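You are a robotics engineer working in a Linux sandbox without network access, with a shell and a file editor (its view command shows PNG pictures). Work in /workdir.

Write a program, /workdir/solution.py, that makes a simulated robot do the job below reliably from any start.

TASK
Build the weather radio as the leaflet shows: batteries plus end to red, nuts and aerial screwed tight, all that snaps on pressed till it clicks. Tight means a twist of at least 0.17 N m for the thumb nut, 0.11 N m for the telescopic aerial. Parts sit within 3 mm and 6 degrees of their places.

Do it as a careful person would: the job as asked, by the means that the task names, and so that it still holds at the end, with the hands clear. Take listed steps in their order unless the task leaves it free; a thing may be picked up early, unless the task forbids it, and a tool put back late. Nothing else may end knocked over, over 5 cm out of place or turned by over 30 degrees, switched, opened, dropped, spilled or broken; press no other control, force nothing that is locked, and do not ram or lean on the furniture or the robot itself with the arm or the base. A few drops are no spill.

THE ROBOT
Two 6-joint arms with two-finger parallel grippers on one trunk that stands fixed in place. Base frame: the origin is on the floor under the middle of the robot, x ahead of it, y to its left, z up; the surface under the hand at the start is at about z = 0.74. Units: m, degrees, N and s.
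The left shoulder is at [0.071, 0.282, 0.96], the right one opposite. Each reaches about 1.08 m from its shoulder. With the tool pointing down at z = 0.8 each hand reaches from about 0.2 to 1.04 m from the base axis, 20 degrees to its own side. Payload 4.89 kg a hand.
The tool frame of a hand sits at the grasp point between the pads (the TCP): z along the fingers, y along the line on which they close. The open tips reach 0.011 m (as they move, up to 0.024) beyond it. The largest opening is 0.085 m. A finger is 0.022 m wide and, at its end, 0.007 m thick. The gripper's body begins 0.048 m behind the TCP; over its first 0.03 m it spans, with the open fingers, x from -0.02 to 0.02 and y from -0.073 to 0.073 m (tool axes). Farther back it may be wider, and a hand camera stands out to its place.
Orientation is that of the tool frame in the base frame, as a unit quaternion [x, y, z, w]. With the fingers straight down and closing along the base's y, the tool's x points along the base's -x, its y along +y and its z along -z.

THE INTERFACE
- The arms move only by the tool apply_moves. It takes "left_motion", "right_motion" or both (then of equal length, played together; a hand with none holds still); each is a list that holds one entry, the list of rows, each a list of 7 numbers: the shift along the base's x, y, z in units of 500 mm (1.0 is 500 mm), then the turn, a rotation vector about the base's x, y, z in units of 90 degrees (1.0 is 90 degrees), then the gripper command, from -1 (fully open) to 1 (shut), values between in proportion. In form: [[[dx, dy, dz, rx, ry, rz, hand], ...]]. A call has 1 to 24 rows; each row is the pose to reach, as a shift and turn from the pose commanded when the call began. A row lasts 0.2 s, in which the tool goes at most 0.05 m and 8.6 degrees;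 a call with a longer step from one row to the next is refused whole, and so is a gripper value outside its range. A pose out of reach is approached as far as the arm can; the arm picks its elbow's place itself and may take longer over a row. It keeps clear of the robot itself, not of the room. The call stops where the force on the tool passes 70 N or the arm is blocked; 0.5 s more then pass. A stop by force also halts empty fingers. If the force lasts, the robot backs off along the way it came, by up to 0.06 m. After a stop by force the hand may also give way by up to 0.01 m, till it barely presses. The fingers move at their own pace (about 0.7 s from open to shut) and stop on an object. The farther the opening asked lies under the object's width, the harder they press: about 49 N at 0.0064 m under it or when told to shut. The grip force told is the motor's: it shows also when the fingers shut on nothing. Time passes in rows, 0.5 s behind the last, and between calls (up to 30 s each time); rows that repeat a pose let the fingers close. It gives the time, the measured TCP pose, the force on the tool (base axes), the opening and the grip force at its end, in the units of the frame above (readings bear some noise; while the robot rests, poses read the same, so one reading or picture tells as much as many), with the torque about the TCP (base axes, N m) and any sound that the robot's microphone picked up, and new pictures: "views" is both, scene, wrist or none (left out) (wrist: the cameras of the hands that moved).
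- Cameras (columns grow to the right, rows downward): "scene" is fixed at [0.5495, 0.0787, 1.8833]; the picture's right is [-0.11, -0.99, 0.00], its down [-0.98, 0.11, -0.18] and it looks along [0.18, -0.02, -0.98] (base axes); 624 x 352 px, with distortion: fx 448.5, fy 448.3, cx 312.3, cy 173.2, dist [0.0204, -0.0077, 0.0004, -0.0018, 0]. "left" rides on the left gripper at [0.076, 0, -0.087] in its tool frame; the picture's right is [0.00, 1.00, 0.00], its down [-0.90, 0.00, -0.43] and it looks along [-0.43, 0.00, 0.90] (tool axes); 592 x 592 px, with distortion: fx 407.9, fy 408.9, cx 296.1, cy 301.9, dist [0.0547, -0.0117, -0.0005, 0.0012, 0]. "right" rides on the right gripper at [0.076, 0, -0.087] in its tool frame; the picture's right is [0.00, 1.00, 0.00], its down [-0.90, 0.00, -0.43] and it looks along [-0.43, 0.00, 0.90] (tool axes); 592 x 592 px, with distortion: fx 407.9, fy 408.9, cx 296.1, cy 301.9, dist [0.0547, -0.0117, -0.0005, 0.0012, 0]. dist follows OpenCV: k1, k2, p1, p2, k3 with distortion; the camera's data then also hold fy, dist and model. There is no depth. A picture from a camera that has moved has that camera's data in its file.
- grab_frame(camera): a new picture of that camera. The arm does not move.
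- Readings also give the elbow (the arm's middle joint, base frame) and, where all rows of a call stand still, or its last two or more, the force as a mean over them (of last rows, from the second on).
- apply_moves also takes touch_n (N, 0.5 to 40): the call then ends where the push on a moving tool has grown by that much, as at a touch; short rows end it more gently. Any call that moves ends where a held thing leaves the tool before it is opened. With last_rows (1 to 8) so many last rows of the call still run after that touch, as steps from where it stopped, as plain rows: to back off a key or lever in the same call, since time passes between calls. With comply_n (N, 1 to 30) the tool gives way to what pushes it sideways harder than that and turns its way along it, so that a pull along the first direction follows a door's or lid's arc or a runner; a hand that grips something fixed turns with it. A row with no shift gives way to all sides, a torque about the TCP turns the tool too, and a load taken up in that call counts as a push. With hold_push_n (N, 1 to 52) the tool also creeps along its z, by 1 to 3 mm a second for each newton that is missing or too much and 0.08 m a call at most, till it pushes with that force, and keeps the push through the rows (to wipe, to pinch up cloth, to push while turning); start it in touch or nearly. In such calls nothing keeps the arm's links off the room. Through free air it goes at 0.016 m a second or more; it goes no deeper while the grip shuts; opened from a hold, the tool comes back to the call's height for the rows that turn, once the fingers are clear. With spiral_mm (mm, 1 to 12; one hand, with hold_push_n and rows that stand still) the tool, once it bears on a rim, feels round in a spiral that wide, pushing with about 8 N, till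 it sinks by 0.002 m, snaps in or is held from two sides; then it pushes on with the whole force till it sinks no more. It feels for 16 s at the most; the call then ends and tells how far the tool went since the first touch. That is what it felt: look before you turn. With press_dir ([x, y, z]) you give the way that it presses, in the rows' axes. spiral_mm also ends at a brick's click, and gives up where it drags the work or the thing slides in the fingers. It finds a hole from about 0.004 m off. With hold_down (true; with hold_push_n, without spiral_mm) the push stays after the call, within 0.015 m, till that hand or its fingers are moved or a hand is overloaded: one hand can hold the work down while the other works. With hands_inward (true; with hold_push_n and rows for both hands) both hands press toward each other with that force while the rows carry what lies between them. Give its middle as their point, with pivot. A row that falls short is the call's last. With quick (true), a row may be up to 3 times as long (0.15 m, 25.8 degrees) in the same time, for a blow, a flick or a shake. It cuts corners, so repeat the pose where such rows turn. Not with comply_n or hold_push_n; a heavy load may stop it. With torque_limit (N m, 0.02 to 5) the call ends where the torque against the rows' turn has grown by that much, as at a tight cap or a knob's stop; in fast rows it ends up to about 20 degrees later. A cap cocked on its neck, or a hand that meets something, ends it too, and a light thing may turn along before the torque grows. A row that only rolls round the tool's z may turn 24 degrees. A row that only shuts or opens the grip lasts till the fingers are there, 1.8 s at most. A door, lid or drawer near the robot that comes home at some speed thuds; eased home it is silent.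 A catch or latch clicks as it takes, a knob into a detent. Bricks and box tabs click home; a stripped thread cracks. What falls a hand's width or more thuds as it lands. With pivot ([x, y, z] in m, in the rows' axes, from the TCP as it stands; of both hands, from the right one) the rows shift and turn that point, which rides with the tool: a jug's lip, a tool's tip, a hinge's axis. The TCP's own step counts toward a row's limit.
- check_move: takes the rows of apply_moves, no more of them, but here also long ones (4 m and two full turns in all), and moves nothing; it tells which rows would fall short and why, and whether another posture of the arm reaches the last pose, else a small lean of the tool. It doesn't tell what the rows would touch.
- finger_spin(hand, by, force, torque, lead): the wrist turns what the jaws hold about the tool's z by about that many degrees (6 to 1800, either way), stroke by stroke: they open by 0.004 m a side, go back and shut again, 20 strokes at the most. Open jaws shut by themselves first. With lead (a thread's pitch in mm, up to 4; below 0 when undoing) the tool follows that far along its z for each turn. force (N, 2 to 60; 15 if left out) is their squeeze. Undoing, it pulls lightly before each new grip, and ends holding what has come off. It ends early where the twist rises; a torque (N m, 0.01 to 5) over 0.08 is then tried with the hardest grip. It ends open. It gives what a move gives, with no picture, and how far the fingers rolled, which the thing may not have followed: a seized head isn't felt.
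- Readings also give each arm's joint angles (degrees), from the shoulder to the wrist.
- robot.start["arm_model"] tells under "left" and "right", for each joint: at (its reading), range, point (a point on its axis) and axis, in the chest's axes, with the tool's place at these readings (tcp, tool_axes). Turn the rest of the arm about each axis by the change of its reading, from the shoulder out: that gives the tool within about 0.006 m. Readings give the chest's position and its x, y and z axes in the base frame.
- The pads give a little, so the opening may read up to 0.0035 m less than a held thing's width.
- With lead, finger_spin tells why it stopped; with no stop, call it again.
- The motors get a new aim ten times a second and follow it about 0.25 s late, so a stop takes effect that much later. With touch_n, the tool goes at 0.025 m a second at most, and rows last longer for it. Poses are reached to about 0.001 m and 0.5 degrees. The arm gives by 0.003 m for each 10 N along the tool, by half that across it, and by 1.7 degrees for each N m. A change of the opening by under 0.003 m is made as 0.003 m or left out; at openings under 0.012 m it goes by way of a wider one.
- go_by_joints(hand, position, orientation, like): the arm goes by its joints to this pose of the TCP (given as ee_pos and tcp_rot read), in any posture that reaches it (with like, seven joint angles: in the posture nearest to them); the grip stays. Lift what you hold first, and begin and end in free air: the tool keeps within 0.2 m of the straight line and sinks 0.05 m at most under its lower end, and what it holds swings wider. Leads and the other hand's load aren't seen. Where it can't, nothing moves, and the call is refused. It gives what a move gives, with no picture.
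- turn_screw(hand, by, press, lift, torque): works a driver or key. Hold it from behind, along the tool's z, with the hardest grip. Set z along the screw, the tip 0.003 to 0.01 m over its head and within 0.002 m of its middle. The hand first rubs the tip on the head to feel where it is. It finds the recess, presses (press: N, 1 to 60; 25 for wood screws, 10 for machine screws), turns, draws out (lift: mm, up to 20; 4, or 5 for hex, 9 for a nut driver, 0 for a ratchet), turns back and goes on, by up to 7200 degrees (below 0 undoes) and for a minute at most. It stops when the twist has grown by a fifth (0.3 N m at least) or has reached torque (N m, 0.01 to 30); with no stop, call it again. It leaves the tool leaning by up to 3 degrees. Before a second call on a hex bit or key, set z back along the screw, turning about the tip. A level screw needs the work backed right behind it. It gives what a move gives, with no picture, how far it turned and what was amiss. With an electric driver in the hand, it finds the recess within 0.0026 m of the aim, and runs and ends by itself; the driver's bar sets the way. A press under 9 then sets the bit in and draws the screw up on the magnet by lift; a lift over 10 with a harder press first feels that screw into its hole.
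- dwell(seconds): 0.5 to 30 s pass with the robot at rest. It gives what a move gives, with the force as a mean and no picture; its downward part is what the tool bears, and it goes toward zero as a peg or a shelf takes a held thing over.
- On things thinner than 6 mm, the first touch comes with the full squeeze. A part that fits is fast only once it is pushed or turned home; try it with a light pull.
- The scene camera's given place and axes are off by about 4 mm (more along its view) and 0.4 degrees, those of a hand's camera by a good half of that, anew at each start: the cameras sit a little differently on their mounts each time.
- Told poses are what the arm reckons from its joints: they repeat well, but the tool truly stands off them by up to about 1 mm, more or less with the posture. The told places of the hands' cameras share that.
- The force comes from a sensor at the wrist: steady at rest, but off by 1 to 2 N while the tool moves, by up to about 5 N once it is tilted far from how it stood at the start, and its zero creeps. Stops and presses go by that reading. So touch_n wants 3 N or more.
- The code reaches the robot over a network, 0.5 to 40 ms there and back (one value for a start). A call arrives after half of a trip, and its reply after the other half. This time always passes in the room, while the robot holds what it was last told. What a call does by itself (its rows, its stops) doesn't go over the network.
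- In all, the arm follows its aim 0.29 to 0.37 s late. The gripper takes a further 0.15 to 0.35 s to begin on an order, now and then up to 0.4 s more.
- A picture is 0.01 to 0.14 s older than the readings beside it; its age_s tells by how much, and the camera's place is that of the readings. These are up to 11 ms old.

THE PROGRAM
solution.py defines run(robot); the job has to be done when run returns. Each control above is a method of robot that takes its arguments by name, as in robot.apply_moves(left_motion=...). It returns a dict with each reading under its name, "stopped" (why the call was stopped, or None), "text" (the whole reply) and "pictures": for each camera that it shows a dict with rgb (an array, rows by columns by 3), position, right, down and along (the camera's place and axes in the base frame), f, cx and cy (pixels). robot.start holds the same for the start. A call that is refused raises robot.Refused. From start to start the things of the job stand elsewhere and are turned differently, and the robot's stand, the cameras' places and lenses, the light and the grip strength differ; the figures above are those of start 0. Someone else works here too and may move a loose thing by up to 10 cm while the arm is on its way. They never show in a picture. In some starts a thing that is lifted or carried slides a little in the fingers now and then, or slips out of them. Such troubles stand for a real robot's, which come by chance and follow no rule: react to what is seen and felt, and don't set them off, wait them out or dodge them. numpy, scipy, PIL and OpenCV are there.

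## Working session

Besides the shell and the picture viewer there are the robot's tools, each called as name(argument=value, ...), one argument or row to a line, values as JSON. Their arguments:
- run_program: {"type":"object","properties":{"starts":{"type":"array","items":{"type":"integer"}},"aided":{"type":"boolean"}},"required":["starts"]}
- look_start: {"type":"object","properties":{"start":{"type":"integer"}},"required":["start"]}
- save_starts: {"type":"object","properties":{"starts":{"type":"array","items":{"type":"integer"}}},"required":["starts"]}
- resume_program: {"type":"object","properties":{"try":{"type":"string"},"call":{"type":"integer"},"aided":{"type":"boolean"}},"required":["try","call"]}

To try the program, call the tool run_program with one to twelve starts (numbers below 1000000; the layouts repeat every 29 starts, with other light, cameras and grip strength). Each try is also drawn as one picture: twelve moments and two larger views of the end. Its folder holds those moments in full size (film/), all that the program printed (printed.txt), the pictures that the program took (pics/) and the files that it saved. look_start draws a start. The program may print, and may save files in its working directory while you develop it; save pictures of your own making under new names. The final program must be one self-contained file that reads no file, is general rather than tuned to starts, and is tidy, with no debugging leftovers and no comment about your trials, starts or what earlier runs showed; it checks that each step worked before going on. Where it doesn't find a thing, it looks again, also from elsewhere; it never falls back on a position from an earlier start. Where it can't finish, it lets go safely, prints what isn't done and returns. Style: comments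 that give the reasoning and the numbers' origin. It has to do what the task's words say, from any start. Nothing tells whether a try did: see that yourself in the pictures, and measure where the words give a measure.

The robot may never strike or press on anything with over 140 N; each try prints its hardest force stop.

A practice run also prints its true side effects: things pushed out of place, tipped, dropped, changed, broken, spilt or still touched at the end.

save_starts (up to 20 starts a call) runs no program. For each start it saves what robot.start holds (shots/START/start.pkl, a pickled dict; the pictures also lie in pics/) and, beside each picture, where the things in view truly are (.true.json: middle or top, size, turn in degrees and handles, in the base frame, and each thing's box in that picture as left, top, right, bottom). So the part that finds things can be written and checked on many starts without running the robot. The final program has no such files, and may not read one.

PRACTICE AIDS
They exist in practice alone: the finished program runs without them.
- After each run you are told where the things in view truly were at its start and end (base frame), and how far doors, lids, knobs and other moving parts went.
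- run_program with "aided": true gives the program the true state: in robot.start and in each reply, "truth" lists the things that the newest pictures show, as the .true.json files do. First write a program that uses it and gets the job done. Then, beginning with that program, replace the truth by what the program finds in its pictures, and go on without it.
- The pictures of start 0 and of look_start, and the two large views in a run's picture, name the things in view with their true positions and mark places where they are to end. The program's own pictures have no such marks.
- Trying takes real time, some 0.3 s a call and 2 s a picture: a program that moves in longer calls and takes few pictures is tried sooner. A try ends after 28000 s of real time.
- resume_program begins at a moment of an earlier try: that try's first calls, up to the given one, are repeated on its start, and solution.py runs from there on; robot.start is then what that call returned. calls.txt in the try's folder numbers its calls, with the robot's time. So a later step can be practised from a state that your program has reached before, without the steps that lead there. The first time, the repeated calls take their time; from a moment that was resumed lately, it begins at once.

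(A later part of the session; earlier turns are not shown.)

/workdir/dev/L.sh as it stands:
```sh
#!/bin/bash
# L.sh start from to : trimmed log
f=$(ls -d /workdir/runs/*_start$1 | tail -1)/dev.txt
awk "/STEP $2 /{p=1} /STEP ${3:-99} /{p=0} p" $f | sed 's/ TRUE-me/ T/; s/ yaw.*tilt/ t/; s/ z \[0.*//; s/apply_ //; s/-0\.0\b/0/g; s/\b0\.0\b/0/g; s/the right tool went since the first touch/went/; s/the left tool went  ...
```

```bash
cd /workdir; dev/L.sh 95 11 | grep -v "gripped" | head -32; echo; dev/L.sh 87 8 | grep -v "gripped\|RECOVER" | head -75; grep -h Trouble runs/022*/dev.txt | sort | uniq -c | sort -k2 | awk '{$1="";print}' | cut -c1-80 | head -40
```

```text
[345] STEP 11 tuning knob cpu 37 t 953
[345] take tuning knob l lean 0 w 34 open 56 cost 0 at [0.898 0.102 0.766]
[348] refit tuning knob 1 0.88 [-0.1 0.1 0][0 0 -0.2] T [0 0 1.0] t 0
[350] refit tuning knob 2 0.86 [-0.1 0.1 0][0 0 -2.8] T [0 0 1.0] t 0
[353] sight 0.72 [-3.7 0.2 2.2][0 4.6 0] T [1.0 0 1.0] t 0
[354] insert tuning knob l lean 0 w 34 open 56 cost 0 at [0.763 -0.091 0.815]
[357] sight 0.89 [3.1 0 -2.1][0 -4.0 0] T [0 -1.0 1.0] t 1
[357] SLID [3.2 0 -1.8][0 -4.0 0] T [1.0 -4.0 -1.0] t 1
[357] refit chassis 1 0.69 [-0.1 -0.4 0][0 0 -0.3] 
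[360] l {'touch_': 4} at [764.8 -94.8 824.6] F [-0.2 -0.4 0.3] tz 0 w 0.0333 | touch
[361] l {'hold_p': 6} at [764.9 -94.7 824.6] F [-1.3 0.9 5.6] tz 0 w 0.0333 | 
[362] l {'hold_p': 8, 'spiral': 3} at [763.3 -90.5 815.5] F [-0.1 0 1.2] tz 0 w 0.0333 | went: [-0.0014, 0.0041, -0.0092]; stopped in row 6 (left hand): it sank and bears
[362] eased z 815.5 F [0.1 -0.1 1.6]
[362] lowered False [-4.4 -0.9 2.6][0 -1.5 -0.3] F [-0.1 0 1.2] []
[365] sight 0.90 [3.1 -0.2 -2.4][0 -4.3 0] T [2.0 -3.0 -1.0] t 4
[365] SLID [3.2 -0.2 -2.1][0 -4.3 0] T [2.0 -3.0 -1.0] t 4
[365] refit chassis 1 0.66 [-0.2 0.1 0][0 0 0] 
[368] l {'touch_': 4} at [764.6 -94.3 824.4] F [-0.6 1.2 1.0] tz 0 w 0.0333 | touch
[369] l {'hold_p': 6} at [764.6 -94.3 824.3] F [-1.1 1.5 5.5] tz 0.01 w 0.0333 | 
[370] l {'hold_p': 8, 'spiral': 3} at [765.1 -91.6 815.3] F [-0.5 1.0 0.8] tz -0.01 w 0.0333 | went: [0.0005, 0.0031, -0.009]; stopped in row 6 (left hand): it sank and b
[370] eased z 815.3 F [-0.4 0.8 1.2]
[370] lowered False [-3.0 0.6 2.7][0 -1.0 -0.4] F [-0.5 1.0 0.8] []
[373] sight 0.88 [2.5 0 -7.0][0 -5.9 0] T [2.0 -4.0 4.0] t 4
[373] SLID [2.7 0 -6.6][0 -5.9 0] T [1.0 -3.0 0] t 4
[373] refit chassis 1 0.66 [0 0 0][0 0 0] 
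[376] l {'touch_': 4} at [764.8 -93.7 818.8] F [0.1 0.6 0.8] tz 0.01 w 0.0333 | touch
[377] l {'hold_p': 6} at [765.0 -93.9 818.8] F [-0.2 1.8 7.1] tz -0.01 w 0.0333 | 
[378] l {'hold_p': 8, 'spiral': 3} at [763.9 -92.5 810.9] F [-0.6 1.2 0.9] tz -0.01 w 0.0333 | went: [-0.0011, 0.0015, -0.0079]; stopped in row 6 (left hand): it sank and
[378] eased z 810.9 F [-0.5 1.1 1.2]
[378] lowered False [-1.8 -0.5 2.9][-0.3 -0.8 -0.1] F [-0.6 1.2 0.9] []
[379] Trouble: the tuning knob does not go into its place.
[379] RECOVER

[244] STEP 8 lid cpu 37 t 467
[244] take lid r lean 0 w 10 open 32 cost 0.1 at [0.945 -0.216 0.776]
[247] refit lid 1 0.99 [-0.5 0.3 0][0 0 0.1] T [0 1.0 0] t 0
[249] refit lid 2 0.96 [-0.1 0.2 -0.1][0 0 0] T [0 1.0 0] t 0
[252] sight 0.99 [-0.5 0.1 0.3][-0.1 0 0.1] T [0 1.0 0] t 0
[253] insert lid r lean 0 w 10 open 32 cost 0 at [0.815 -0.057 0.813]
[256] sight 0.99 [-0.2 -0.4 -0.2][0.1 -0.2 -0.2] T [1.0 1.0 1.0] t 0
[256] refit chassis 1 0.89 [0.8 0.3 0][0 0 0.4] 
[259] r {'touch_': 4} at [816.8 -56.5 817.4] F [0.5 -0.6 0] tz -0.01 w 0.0099 | touch
[260] r {'hold_p': 20} at [818.1 -56.7 814.9] F [-3.4 -2.3 18.8] tz -0.04 w 0.0099 | 
[261] r {'hold_p': 20} at [818.2 -56.7 814.8] F [-0.4 -1.6 17.6] tz -0.04 w 0.0099 | 
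[264] eased z 815.5 F [-0.1 -0.1 -0.1]
[264] lowered True [0.2 0.2 2.4][0.1 -0.2 0.2] F [0.4 -0.4 -1.1] []
[267] inspect lid 0.96 [-0.1 -1.6 1.5][2.4 0.1 -0.3] T [1.0 -1.0 3.0] t 2
[267] approach lid r lean 0 w 0 open 0 cost 0 at [0.816 -0.056 0.834]
[269] refit chassis 1 0.74 [0.2 -0.4 0][0 0 -0.5] 
[271] r {'touch_': 4} at [815.8 -57.0 827.7] F [0.5 -0.5 0.8] tz 0 w 0 | touch
[271] top high 2.1 z 827.7
[272] r {'hold_p': 15} at [815.8 -57.1 827.6] F [-4.4 -2.9 14.8] tz -0.01 w 0 | 
[273] r {'hold_p': 25} at [815.9 -57.0 827.5] F [-7.7 -4.3 25.3] tz 0 w 0 | 
[274] r {'hold_p': 35} at [816.1 -57.0 827.4] F [-10.6 -5.4 34.2] tz -0.04 w 0 | 
[275] r {'hold_p': 45} at [816.2 -56.9 827.3] F [-13.8 -6.6 45.2] tz -0.03 w 0 | 
[276] r {'hold_p': 52} at [816.4 -56.9 827.3] F [-12.6 -6.3 51.5] tz -0.07 w 0 | 
[278] eased z 827.8 F [0.9 -0.2 2.0]
[279] Trouble: the lid does not click.
[279] STEP 8 lid cpu 38 t 525
[279] take lid r lean 0 w 10 open 32 cost 0 at [0.816 -0.057 0.813]
[281] refit lid 1 0.74 [-0.3 0.2 0][0 0 0.3] T [3.0 1.0 3.0] t 2
[283] refit lid 2 0.72 [0 0 0.1][0 0 0] T [3.0 1.0 3.0] t 2
[286] sight 0.92 [0.1 0 -2.5][0 -1.7 0.1] T [2.0 1.0 3.0] t 2
[287] insert lid r lean 0 w 10 open 32 cost 0 at [0.816 -0.057 0.813]
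[289] sight 0.87 [0.3 0.3 0.2][-0.2 -1.1 -0.3] T [3.0 1.0 2.0] t 2
[289] refit chassis 1 0.88 [-0.2 0.8 0][0 0 0.5] 
[292] r {'touch_': 4} at [816.6 -56.2 814.1] F [-0.1 -1.1 -1.0] tz -0.03 w 0.0099 | touch
[293] r {'hold_p': 20} at [816.5 -56.2 813.3] F [-4.4 -3.2 19.2] tz -0.08 w 0.0099 | 
[295] eased z 813.6 F [-0.6 -1.5 0.5]
[295] lowered True [0 0 0.5][0.1 0 -0.3] F [0.4 -2.1 -0.7] []
[298] inspect lid 0.93 [0.4 -1.3 4.0][3.3 0.3 0.1] T [3.0 0 3.0] t 2
[298] approach lid r lean 0 w 0 open 0 cost 0 at [0.816 -0.056 0.834]
[300] refit chassis 1 0.81 [0 -0.7 0][0 0 -0.4] 
[302] r {'touch_': 4} at [815.5 -56.8 827.6] F [0.2 -1.0 0.5] tz 0 w 0 | touch
[302] top high 2.0 z 827.6
[303] r {'hold_p': 15} at [815.5 -56.7 827.3] F [-4.7 -2.6 14.5] tz 0 w 0 | 
[304] r {'hold_p': 25} at [815.5 -56.7 827.3] F [-8.0 -4.0 24.9] tz -0.03 w 0 | 
[305] r {'hold_p': 35} at [815.6 -56.7 827.2] F [-10.8 -5.5 34.1] tz -0.03 w 0 | 
[306] r {'hold_p': 45} at [815.7 -56.7 827.2] F [-13.8 -6.7 44.7] tz 0 w 0 | 
[307] r {'hold_p': 52} at [815.8 -56.6 827.1] F [-16.0 -7.5 52.3] tz -0.04 w 0 | 
[310] eased z 827.6 F [-1.1 1.0 0]
[311] Trouble: the lid does not click.
[311] STEP 8 lid cpu 39 t 570
[311] take lid r lean 0 w 10 open 32 cost 0 at [0.816 -0.057 0.813]
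[313] refit lid 1 0.73 [-0.2 0.2 0][0 0 0.3] T [4.0 1.0 3.0] t 2
[315] refit lid 2 0.72 [0.1 0.4 0.1][0 0 0.2] T [4.0 0 3.0] t 2
[318] sight 0.93 [0.2 -0.3 -0.9][0.1 -1.0 0] T [5.0 0 2.0] t 2
[319] insert lid r lean 0 w 10 open 32 cost 0 at [0.816 -0.057 0.813]
[321] sight 0.88 [-0.7 0.2 -0.3][-0.1 -0.5 0.1] T [4.0 0 2.0] t 2
[321] SLID [-0.7 0.2 -0.3][-0.1 -0.5 0.1] T [4.0 0 2.0] t 2
[321] refit chassis 1 0.83 [0.5 0.7 0][0 0 0.4] 
[324] r {'touch_': 4} at [817.2 -56.3 814.5] F [-0.1 -0.4 0.2] tz -0.01 w 0.0099 | touch
[325] r {'hold_p': 20} at [817.2 -56.0 813.4] F [-3.6 -2.4 19.0] tz -0.01 w 0.0099 | 
[326] r {'hold_p': 20} at [817.2 -56.0 813.3] F [-2.4 -2.6 20.8] tz -0.02 w 0.0099 | 
[328] eased z 814.5 F [-0.1 0.2 1.4]
[328] lowered True [0.1 0.2 1.7][-0.3 0.1 -0.3] F [0.5 -0.7 0] []
[331] inspect lid 0.90 [0.1 -1.8 3.4][4.8 -0.2 0.1] T [4.0 0 3.0] t 2
[331] approach lid r lean 0 w 0 open 0 cost 0 at [0.817 -0.056 0.834]
[333] refit chassis 1 0.84 [-0.1 -0.4 0][0 0 -0.2] 
[335] r {'touch_': 4} at [816.0 -56.4 827.5] F [0.9 -0.5 0.6] tz 0 w 0 | touch
[335] top high 1.9 z 827.5
[336] r {'hold_p': 15} at [816.0 -56.2 827.3] F [-4.8 0.1 16.0] tz -0.01 w 0 | 
[337] r {'hold_p': 25} at [816.1 -56.2 827.2] F [-8.2 -1.2 25.2] tz -0.01 w 0 | 
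[338] r {'hold_p': 35} at [816.2 -56.2 827.1] F [-11.0 -2.7 35.7] tz 0.01 w 0 | 
[339] r {'hold_p': 45} at [816.4 -56.2 827.0] F [-13.6 -3.5 44.8] tz -0.02 w 0 | 
[340] r {'hold_p': 52} at [816.5 -56.2 827.0] F [-12.9 -4.1 51.0] tz -0.03 w 0 | 
[343] eased z 827.6 F [1.0 0.2 0.4]
[344] Trouble: the lid does not click.
 [147] Trouble: the battery slipped out of the fingers.
 [188] Trouble: the battery is not where it was.
 [195] Trouble: the battery is not where it was.
 [279] Trouble: the lid does not click.
 [300] Trouble: the thumb nut slipped out of the fingers.
 [308] Trouble: the thumb nut is not where it was.
 [311] Trouble: the lid does not click.
 [318] Trouble: the thumb nut is not in the fingers as planned.
 [344] Trouble: the lid does not click.
 [363] Trouble: the thumb nut does not get tight.
 [369] Trouble: the thumb nut does not get tight.
 [375] Trouble: the thumb nut does not get tight.
 [379] Trouble: the tuning knob does not go into its place.
 [381] Trouble: the thumb nut does not get tight.
 [387] Trouble: the lid does not click.
 [387] Trouble: the thumb nut does not get tight.
 [387] Trouble: the tuning knob is not where it was.
 [418] Trouble: the lid does not click.
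 [450] Trouble: the lid does not click.
 [483] Trouble: the lid does not click.
 [515] Trouble: the lid does not click.
 [72] Trouble: the loudspeaker is not in the fingers as planned.
 [76] Trouble: the loudspeaker is not where it was.
```

```bash
cd /workdir; ls; ls src dev; wc -l src/*.py; cat src/a_head.py src/b_shape.py src/c_view.py
```

```text
dev
pics
runs
shots
solution.py
src
start0
dev:
G0.pkl
L.sh
M0.pkl
M1.pkl
R.py
ba.py
base.py
crop.py
data.py
e1.py
e10.py
e2.py
e3.py
e4.py
e5.py
e6.py
e7.py
e8.py
e9.py
ed.py
geo.py
lib.py
m.png
m1.png
mk.py
mont.py
mos.py
ortho.py
p1.py
p2.py
p3.py
p4.py
p5.py
p6.py
s1.py
s2.py
s3.py
s4.py
s5.py
s6.py
s7.py
s8.py
shapes0.py
side.py
stats.py
t1.py
t2.py
t3.py
t4.py
t5.py
t6.py
tail.py
truth.pkl
v.py
x.py
z1.py
z2.py
z3.py
z4.py
z5.py
z6.py
z7.py

src:
a_head.py
b_shape.py
c_view.py
d_parts.py
e_arm.py
f_kinds.py
g_find.py
h_bench.py
i_plan.py
j_eyes.py
k_job.py
   72 src/a_head.py
  124 src/b_shape.py
  237 src/c_view.py
   60 src/d_parts.py
  189 src/e_arm.py
  124 src/f_kinds.py
  110 src/g_find.py
  127 src/h_bench.py
  164 src/i_plan.py
  225 src/j_eyes.py
  311 src/k_job.py
 1743 total
"""Builds the weather radio of the leaflet with two arms and their hand cameras."""
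import collections
import functools
import itertools
import re

import cv2
import numpy as np
from scipy import ndimage
from scipy.sparse import csgraph
from scipy.spatial.transform import Rotation

MM = 0.001
TABLE = 0.74                                  # height of the work top, from the robot's description
X, Y, Z = np.eye(3)


# ---------------------------------------------------------------------------------------------
# Poses: 4 x 4 matrices, metres
# ---------------------------------------------------------------------------------------------

def pose(at=(0, 0, 0), turn=None):
    T = np.eye(4)
    T[:3, 3] = at
    if turn is not None:
        T[:3, :3] = turn
    return T


def spin(axis, degrees):
    """A turn about an axis through the origin."""
    return pose(turn=Rotation.from_rotvec(np.radians(degrees) * np.asarray(axis, float)).as_matrix())


def inverse(T):
    return pose(-T[:3, :3].T @ T[:3, 3], T[:3, :3].T)


def carry(T, points):
    return np.asarray(points) @ T[:3, :3].T + T[:3, 3]


def unit(v):
    return v / np.maximum(np.linalg.norm(v, axis=-1, keepdims=True), 1e-12)


def twisted(T, twist, about):
    """T shifted by twist[:3] and turned by the rotation vector twist[3:] about a point."""
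    return pose(about + twist[:3], Rotation.from_rotvec(twist[3:]).as_matrix()) @ pose(-about) @ T


def turn_between(A, B):
    """The rotation vector, in base axes and degrees, that takes pose A to pose B."""
    return Rotation.from_matrix(B[:3, :3] @ A[:3, :3].T).as_rotvec(degrees=True)


def angle(a, b):
    return np.degrees(np.arccos(np.clip(unit(a) @ unit(b), -1, 1)))


def raised(T, height):
    return pose(height * Z) @ T


def backed(T, distance):
    """A tool pose drawn back along its fingers."""
    return T @ pose(-distance * Z)


def mm(*at):
    return pose(np.multiply(at, MM))


# ---------------------------------------------------------------------------------------------
# Shapes: unions of boxes and upright cylinders, given in mm
# ---------------------------------------------------------------------------------------------

# A tone is the log of brightness, of red over green and of yellow over blue, each relative to the work
# top beside it; that takes out the light and the camera's cast. Listed: the usual tone and its spread.
TONE = np.float32([[1 / 3, 1 / 3, 1 / 3], [1, -1, 0], [0.5, 0.5, -1]])
COLOURS = {
    'top': (-0.03, 0.01, 0.01, 0.25, 0.06, 0.08), 'hole': (-0.7, 0, 0, 0.5, 0.3, 0.3),
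    'black': (-1.05, -0.04, -0.12, 0.35, 0.12, 0.2), 'grey': (0.04, -0.05, -0.14, 0.15, 0.04, 0.06),
    'steel': (-0.12, -0.04, -0.11, 0.5, 0.07, 0.1), 'white': (0.25, -0.03, -0.1, 0.2, 0.05, 0.08),
    'cream': (0.18, -0.03, -0.06, 0.12, 0.04, 0.05), 'wood': (-0.12, 0.2, 0.42, 0.25, 0.07, 0.12),
    'orange': (-0.55, 0.68, 0.75, 0.45, 0.17, 0.27), 'red': (-0.9, 1.2, 0.7, 0.45, 0.28, 0.25),
    'yellow': (-0.35, 0.18, 1.05, 0.35, 0.12, 0.35), 'brass': (-0.5, 0.18, 0.95, 0.55, 0.12, 0.35),
    'copper': (-0.75, 0.55, 0.98, 0.5, 0.17, 0.35), 'green': (-0.9, -0.48, -0.05, 0.35, 0.22, 0.12),
    'teal': (-0.42, -0.62, -0.47, 0.35, 0.17, 0.14), 'blue': (-0.55, -0.34, -0.6, 0.35, 0.15, 0.2),
    'purple': (-0.45, 0.15, -0.48, 0.5, 0.15, 0.22), 'glass': (0.25, -0.04, -0.08, 0.14, 0.04, 0.06),
}
TINT = {name: i for i, name in enumerate(COLOURS)}
TONES, SPREADS = np.hsplit(np.float32(list(COLOURS.values())), 2)
PALETTE = np.exp(TONES @ np.linalg.inv(TONE).T)


def box(x, y, z0, z1, length, width, colour):
    return x, y, (z0 + z1) / 2, length / 2, width / 2, (z1 - z0) / 2, -1, TINT[colour]


def disc(x, y, z0, z1, radius, colour, bore=0):
    return x, y, (z0 + z1) / 2, radius, radius, (z1 - z0) / 2, bore, TINT[colour]


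class Shape:
    def __init__(self, *solids, spacing=1.5):
        self.solids = table = np.array(solids, float)
        self.centre, self.half = table[:, :3] * MM, table[:, 3:6] * MM
        self.round, self.bore = table[:, 6] >= 0, np.maximum(table[:, 6], 0) * MM
        self.tint = table[:, 7].astype(int)
        self.low, self.high = (self.centre - self.half).min(0), (self.centre + self.half).max(0)
        self.middle, self.radius = (self.low + self.high) / 2, np.linalg.norm(self.high - self.low) / 2
        ring = np.array([(np.cos(a), np.sin(a), end) for a in np.arange(12) * np.pi / 6 for end in (-1, 1)])
        self.corners = self.centre[:, None] + self.half[:, None] * np.where(
            self.round[:, None, None], ring, np.sign(ring + 1e-9))
        self.spacing = spacing * MM
        self._sample_edges()

    def joined(self, other, shift):
        """This shape and another one, shifted against it, as one."""
        return Shape(*self.solids, *(other.solids + np.r_[shift / MM, np.zeros(5)]), spacing=self.spacing / MM)

    def _steps(self, half):
        n = int(2 * half / self.spacing)
        return (np.arange(n) + 0.5) / max(n, 1) * 2 - 1

    def _sample_edges(self):
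        """Edge samples as rows (solid, offset in half sizes, direction), and those on cylinder flanks."""
        rims, flanks = [], []
        for i, half in enumerate(self.half):
            if self.round[i]:
                for size in {1.0, self.bore[i] / half[0]} - {0.0}:
                    a = np.pi * self._steps(np.pi * half[0] * size)
                    rims += [(i, size * c, size * s, end, -s, c, 0)
                             for c, s in zip(np.cos(a), np.sin(a)) for end in (-1, 1)]
                flanks += [(i, side, t) for side in (-1, 1) for t in self._steps(half[2])]
            else:
                for k, a, b in itertools.product(range(3), (-1, 1), (-1, 1)):
                    rims += [(i, *np.roll((t, a, b), k), *np.eye(3)[k]) for t in self._steps(half[k])]
        self.rims, self.flanks = np.array(rims).reshape(-1, 7), np.array(flanks).reshape(-1, 3)

    def edges(self, eye):
        """Points, directions and solids of all that can show as an edge from the eye (own frame)."""
        i, j = self.rims[:, 0].astype(int), self.flanks[:, 0].astype(int)
        towards = (eye - self.centre[j]) * (1, 1, 0)
        near = np.minimum(self.half[j, :1] / np.maximum(np.linalg.norm(towards, axis=1, keepdims=True), 1e-9), 1)
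        towards = unit(towards)
        grazing = near * towards + np.sqrt(1 - near ** 2) * np.cross(Z, towards) * self.flanks[:, 1:2]
        grazing[:, 2] = self.flanks[:, 2]
        solid = np.r_[i, j]
        return (self.centre[solid] + self.half[solid] * np.r_[self.rims[:, 1:4], grazing],
                np.r_[self.rims[:, 4:], np.tile(Z, (len(j), 1))], solid)

    def cast(self, eye, rays):
        """For unit rays from the eye (own frame): distance to the first solid (inf if none), and which."""
        depth, first = np.full(len(rays), np.inf), np.zeros(len(rays), int)
        to_middle = self.middle - eye
        close = np.flatnonzero(to_middle @ to_middle - (rays @ to_middle) ** 2 < self.radius ** 2)
        if not len(close):
            return depth, first
        d = rays[close].astype(np.float32)
        d[d == 0] = 1e-9
        o, half = (eye - self.centre).astype(np.float32), self.half.astype(np.float32)
        enter, leave = np.float32(0), np.float32(np.inf)
        for k in range(3):
            mid, span = -o[:, k] / d[:, k:k + 1], half[:, k] / np.abs(d[:, k:k + 1])
            enter, leave = np.maximum(enter, mid - span), np.minimum(leave, mid + span)
        c = self.round
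        flat = (d[:, :2] ** 2).sum(1, keepdims=True)
        mid = -(d[:, :2] @ o[c, :2].T) / flat
        miss = (d[:, :1] * o[c, 1] - d[:, 1:2] * o[c, 0]) ** 2 / flat
        outer, inner = (np.sqrt(np.maximum(r ** 2 - miss, 0) / flat) for r in (half[c, 0], self.bore[c]))
        t = np.maximum(enter[:, c], mid - outer)
        enter[:, c] = np.where(np.abs(t - mid) < inner, mid + inner, t)
        leave[:, c] = np.minimum(leave[:, c], mid + outer)
        enter[enter >= leave] = np.inf
        depth[close], first[close] = enter.min(1), enter.argmin(1)
        return depth, first

    def block(self):
        """Points that fill the box around the shape, at most 2 cm apart."""
        sides = [np.linspace(low, high, int((high - low) / 0.02) + 2) for low, high in zip(self.low, self.high)]
        return np.array(list(itertools.product(*sides)))

    def distance(self, points):
        """Distance of points (own frame) from the shape; negative inside."""
        q = np.abs(points[:, None] - self.centre)
        across = np.hypot(q[:, self.round, 0], q[:, self.round, 1])
        q -= self.half
        ring = self.bore[self.round] > 0
        q[:, self.round, 0] = np.maximum(across - self.half[self.round, 0],
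                                         np.where(ring, self.bore[self.round] - across, -1))
        q[:, self.round, 1] = -1
        return (np.linalg.norm(np.maximum(q, 0), axis=2) + np.minimum(q.max(2), 0)).min(1)


# ---------------------------------------------------------------------------------------------
# Pictures, and fitting shapes to their edges
# ---------------------------------------------------------------------------------------------

# Edges are sought in brightness and two colour differences. Brightness counts less, as shadows change it.
CONTRAST = np.array([[0.2, 0.2, 0.2], [1.0, -1.0, 0.0], [0.4, 0.4, -0.8]])


def tones(rgb):
    return cv2.transform(cv2.log(rgb + 8), TONE)          # the 8 keeps the grain of dark pixels in bounds


class View:
    """An undistorted picture of a hand camera, with the camera's pose and its own fingers masked."""

    def __init__(self, picture, arm, bench):
        self.arm, self.bench = arm, bench
        self.K = np.array([[picture['f'], 0, picture['cx']], [0, picture['fy'], picture['cy']], [0, 0, 1]])
        rows, columns = picture['rgb'].shape[:2]
        u, v = cv2.initUndistortRectifyMap(self.K, np.asarray(picture['dist'], float), None, self.K,
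                                           (columns, rows), cv2.CV_32F)
        rgb = cv2.remap(np.float32(picture['rgb']), u, v, cv2.INTER_LINEAR, borderMode=cv2.BORDER_REPLICATE)
        self.rgb = cv2.GaussianBlur(rgb, (0, 0), 0.7)
        axes = Rotation.from_matrix(np.c_[picture['right'], picture['down'], picture['along']])
        self.told = pose(picture['position'], axes.as_matrix())
        self.T = self.told @ arm.mount_error
        self.hidden = (u < 0) | (v < 0) | (u > columns - 1) | (v > rows - 1)
        fingers = np.uint8(self.painted([(finger_shape(arm.opening), arm.T)]) != TINT['top'])
        self.hidden |= cv2.dilate(fingers, np.ones((7, 7), np.uint8)) > 0

    def painted(self, bodies):
        """A rough picture of the bodies on the top, as colour numbers; higher solids cover lower ones."""
        picture = np.full(self.rgb.shape[:2], TINT['top'], np.uint8)
        solids = [solid for shape, T in bodies for solid in zip(carry(T, shape.corners), shape.tint)]
        for corners, tint in sorted(solids, key=lambda solid: solid[0][:, 2].max()):
            outline = np.int32(np.round(np.clip(self.project(corners), -9999, 9999)))
            cv2.fillConvexPoly(picture, cv2.convexHull(outline), int(tint))
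        return picture

    def patches(self):
        """The smooth patches as (mask of every second pixel, colour), the widest first. Shadows are soft and
        change the tone by some 0.005 a pixel, while the faintest rim of a thing makes 0.03."""
        soft = tones(cv2.GaussianBlur(self.rgb, (0, 0), 1))
        slope = sum((cv2.Sobel(soft, cv2.CV_32F, *way) ** 2).sum(2) for way in ((0, 1), (1, 0))) ** 0.5 / 8
        smooth = cv2.morphologyEx(np.uint8((slope < 0.015) & ~self.hidden), cv2.MORPH_OPEN, np.ones((5, 5), np.uint8))
        _, labels, stats, _ = cv2.connectedComponentsWithStats(smooth, connectivity=4)
        area = stats[1:, cv2.CC_STAT_AREA]
        masks = [labels[::2, ::2] == 1 + i for i in np.argsort(-area)[:max(1, (area > 0.025 * labels.size).sum())]]
        return [(mask, np.median(self.rgb[::2, ::2][mask], 0)) for mask in masks if mask.any()]

    def plain(self):
        """Every second pixel that looks like the bare top: wide smooth patches of its hue, lit or shaded."""
        plain = np.zeros_like(self.hidden[::2, ::2])
        for rank, (mask, colour) in enumerate(self.patches):
            bright, red, yellow = TONE @ np.log((colour + 8) / (self.arm.top_colour + 8))
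            plain |= mask & (-0.6 < bright < (0.08 if rank else 0.25) and abs(red) < 0.08 and abs(yellow) < 0.14)
        return plain

    def on_top(self):
        """Every second pixel that looks at the top rather than past its edges."""
        pixels = 2 * np.indices(self.plain.shape)[::-1].reshape(2, -1).T
        x, y, _ = self.on_level(pixels, TABLE).T
        return ((x > self.bench.low[0] + 0.005) & (y < self.bench.high[1] - 0.005)).reshape(self.plain.shape)

    @property
    def bare(self):
        return self.plain & self.on_top

    def tone(self):
        """The tone of every second pixel; the bare top close by tells the light best."""
        tone = tones(self.rgb)[::2, ::2] - tones(self.arm.top_colour[None, None])
        bare = np.float32(self.bare[..., None])
        light = cv2.blur(cv2.blur(np.dstack([tone * bare, bare]), (35, 35)), (35, 35))
        return tone - light[..., :3] / (light[..., 3:] + 0.01)

    def likeness(self, tint):
        """How well every second pixel goes with a colour (or a picture of them), from 0 to 1."""
        off = (self.tone - TONES[tint]) / SPREADS[tint]
        return 1 / (1 + (np.einsum('ijk,ijk->ij', off, off) / 4) ** 2)

    def explained(self, bodies):
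        """How far the bodies and the bare top account for every second pixel, from 0 to 1."""
        tint = self.painted(bodies)[::2, ::2]
        bare = cv2.dilate(np.uint8(self.bare), np.ones((5, 5), np.uint8)) > 0
        known = tint != TINT['top']
        return np.where(known | self.on_top, self.likeness(tint) * np.where(bare | known, 1, np.float32(0.15)), 0.8)

    def flattened(self, image, grid, z):
        """An image of every second pixel as it falls on a grid at a height; 0 where the view is hidden."""
        plane = self.K @ self.T[:3, :3].T @ np.c_[grid.cell * X, grid.cell * Y, np.r_[grid.origin, z] - self.eye]
        return cv2.warpPerspective(np.float32(image * ~self.hidden[::2, ::2]), plane * [[1], [1], [2]], grid.size,
                                   flags=cv2.INTER_LINEAR | cv2.WARP_INVERSE_MAP)

    @property
    def eye(self):
        return self.T[:3, 3]

    def project(self, points):
        p = (np.asarray(points) - self.eye) @ self.T[:3, :3] @ self.K.T
        return p[..., :2] / np.maximum(p[..., 2:], 1e-3)

    def rays(self, pixels):
        return unit(np.c_[pixels, np.ones(len(pixels))] @ np.linalg.inv(self.K).T @ self.T[:3, :3].T)

    def on_level(self, pixels, z):
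        rays = self.rays(np.reshape(pixels, (-1, 2)))
        return self.eye + rays * (z - self.eye[2]) / np.minimum(rays[:, 2:], -1e-3)

    def shows(self, pixels):
        rows, columns = self.hidden.shape
        u, v = np.moveaxis(np.round(np.clip(pixels, -1, 9999)).astype(int), -1, 0)
        inside = (u > 3) & (v > 3) & (u < columns - 4) & (v < rows - 4)
        return inside & ~self.hidden[v * inside, u * inside]

    def sample(self, pixels):
        grid = np.float32(pixels).reshape(len(pixels), -1, 2)
        rgb = cv2.remap(self.rgb, grid, None, cv2.INTER_LINEAR, borderMode=cv2.BORDER_REPLICATE)
        return rgb.reshape(*pixels.shape[:-1], 3) / self.arm.top_colour


def cast(bodies, eye, rays):
    """What rays meet first among bodies, (shape, pose) each: distance, body (-1: none) and colour."""
    depth, body = np.full(len(rays), np.inf), np.full(len(rays), -1)
    tint = np.full(len(rays), TINT['top'])
    for i, (shape, T) in enumerate(bodies):
        d, solid = shape.cast(carry(inverse(T), eye), rays @ T[:3, :3])
        nearer = d < depth
        depth[nearer], body[nearer], tint[nearer] = d[nearer], i, shape.tint[solid[nearer]]
    return depth, body, tint


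class Outline:
    """The edges of a shape that a view should show: those with another colour on either side."""

    def __init__(self, view, shape, T, others=(), most=500):
        self.view = view
        points, along, solid = shape.edges(carry(inverse(T), view.eye))
        bodies = [(shape, T), *others]
        index = np.flatnonzero(view.shows(view.project(carry(T, points))))
        index = index[::len(index) // (8 * most) + 1]
        offset = carry(T, points[index]) - view.eye
        index = index[cast(bodies, view.eye, unit(offset))[0] > np.linalg.norm(offset, axis=1) - 0.4 * MM]
        pixel = view.project(carry(T, points[index]))
        normal = unit(view.project(carry(T, points[index] + 1e-4 * along[index])) - pixel)[:, ::-1] * (1, -1)
        ahead, behind = (cast(bodies, view.eye, view.rays(pixel + side * normal))[2] for side in (1.2, -1.2))
        own = shape.tint[solid[index]]
        keep = np.flatnonzero((ahead != behind) & ((ahead == own) | (behind == own)))
        keep = keep[np.linspace(0, len(keep) - 1, min(len(keep), most)).astype(int)]
        self.index, self.points, self.normal = index[keep], points[index[keep]], normal[keep]
        self.step = (PALETTE[ahead[keep]] - PALETTE[behind[keep]]) @ CONTRAST.T

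    def match(self, T, reach):
        """Seeks each edge up to reach pixels aside: offsets in pixels and weights (0: not found)."""
        if not len(self.points):
            return np.zeros(0), np.zeros(0)
        s = np.arange(-reach - 2.0, reach + 3)
        line = self.view.project(carry(T, self.points))[:, None] + s[:, None] * self.normal[:, None]
        colour = self.view.sample(line) @ CONTRAST.T
        change = colour[:, 2:] - colour[:, :-2]
        rise = (change * unit(self.step)[:, None]).sum(2)
        # A change of another hue than expected is some other edge, and a nearer edge is the likelier one.
        likeness = np.maximum(rise, 0) / (np.linalg.norm(change, axis=2) + 1e-6)
        peak = (rise[:, 1:-1] >= rise[:, :-2]) & (rise[:, 1:-1] >= rise[:, 2:])
        merit = (rise * likeness ** 2)[:, 1:-1] * peak * (1 - 0.5 * (s[2:-2] / reach) ** 2)
        n, k = np.arange(len(line)), merit.argmax(1)
        a, b, c = rise[n, k], rise[n, k + 1], rise[n, k + 2]
        offset = s[k + 2] + np.clip(0.5 * (a - c) / np.minimum(a - 2 * b + c, -1e-6), -0.5, 0.5)
        # A blurred edge makes about a third of its step within the 2 pixels compared.
        strength = merit[n, k] / (0.25 * np.linalg.norm(self.step, axis=1))
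        weight = np.clip(strength, 0, 1) * np.clip(merit[n, k] / 0.05, 0, 1)
        return offset, weight * (strength > 0.25) * self.view.shows(line[:, [0, -1]]).all(1)

    def slopes(self, T, about):
        """How far each edge moves along its normal, in pixels, per twist of the shape about a point."""
        view, points = self.view, carry(T, self.points)
        depth = (points - view.eye) @ view.T[:3, 2]
        n = self.normal * np.diag(view.K)[:2]
        across = -(self.normal * (view.project(points) - view.K[:2, 2])).sum(1)
        g = np.c_[n, across] / depth[:, None] @ view.T[:3, :3].T
        return np.c_[g, np.cross(points - about, g)]


def robust(offset, weight, reach):
    """Cauchy weights whose scale shrinks with the search."""
    return weight / (1 + (offset / max(0.7, reach / 3)) ** 2)


def fit(views, shape, T, leeway, others=(), reaches=(12, 8, 5, 3, 3), most=500, axes=np.eye(3)):
    """Moves a shape till its edges lie on those of the views. leeway: how far it is expected to be off,
    as a shift (m) and a turn (rad) along the axes. Returns the pose and the share of edges found, which is
    NaN if there are hardly any in view."""
    axes = np.kron(np.eye(2), axes)
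    stiffness = axes / np.square(leeway) @ axes.T
    moved, share = np.zeros(6), 0.0
    for reach in reaches:
        outlines = [Outline(view, shape, T, others, most) for view in views]
        if sum(len(o.points) for o in outlines) < 12:
            return T, np.nan
        for _ in range(2):
            about = carry(T, shape.middle)
            offset, weight = map(np.concatenate, zip(*(o.match(T, reach) for o in outlines)))
            J = np.vstack([o.slopes(T, about) for o in outlines])
            w = robust(offset, weight, reach) / 10          # neighbouring samples err alike, some ten in a row
            twist = np.linalg.solve(J.T @ (J * w[:, None]) + stiffness, J.T @ (w * offset) - stiffness @ moved)
            T, moved = twisted(T, twist, about), moved + twist
            share = np.mean((weight > 0) * np.exp(-0.5 * ((offset - J @ twist) / 1.5) ** 2))
    return T, share


def calibrate(views, arms, shape, T):
    """Finds how the hand cameras truly sit, from views of one shape that stands on the top. Returns its pose.
    The mounts are told to within some 3 mm and 0.3 degrees, which keeps the solution in bounds."""
    stiffness = 1 / np.square([0.02, 0.02, 1e-5, 1e-5, 1e-5, 0.1] + ([0.003] * 3 + [0.005] * 3) * len(arms))
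    moved = np.zeros(len(stiffness))
    for reach in (10, 7, 5, 3, 3):
        normal, pull = np.diag(stiffness), -stiffness * moved
        for view in views:
            outline = Outline(view, shape, T, most=800)
            offset, weight = outline.match(T, reach)
            J, first = np.zeros((len(offset), len(moved))), 6 + 6 * arms.index(view.arm)
            J[:, :6] = outline.slopes(T, T[:3, 3])
            J[:, first:first + 6] = -outline.slopes(T, view.eye) @ np.kron(np.eye(2), view.T[:3, :3])
            w = robust(offset, weight, reach) / 10
            normal, pull = normal + J.T @ (J * w[:, None]), pull + J.T @ (w * offset)
        step = np.linalg.solve(normal, pull)
        moved += step
        T = twisted(T, step[:6], T[:3, 3])
        for arm, twist in zip(arms, step[6:].reshape(-1, 6)):
            arm.mount_error = arm.mount_error @ twisted(np.eye(4), twist, np.zeros(3))
        for view in views:
            view.T = view.told @ view.arm.mount_error
    return T
```

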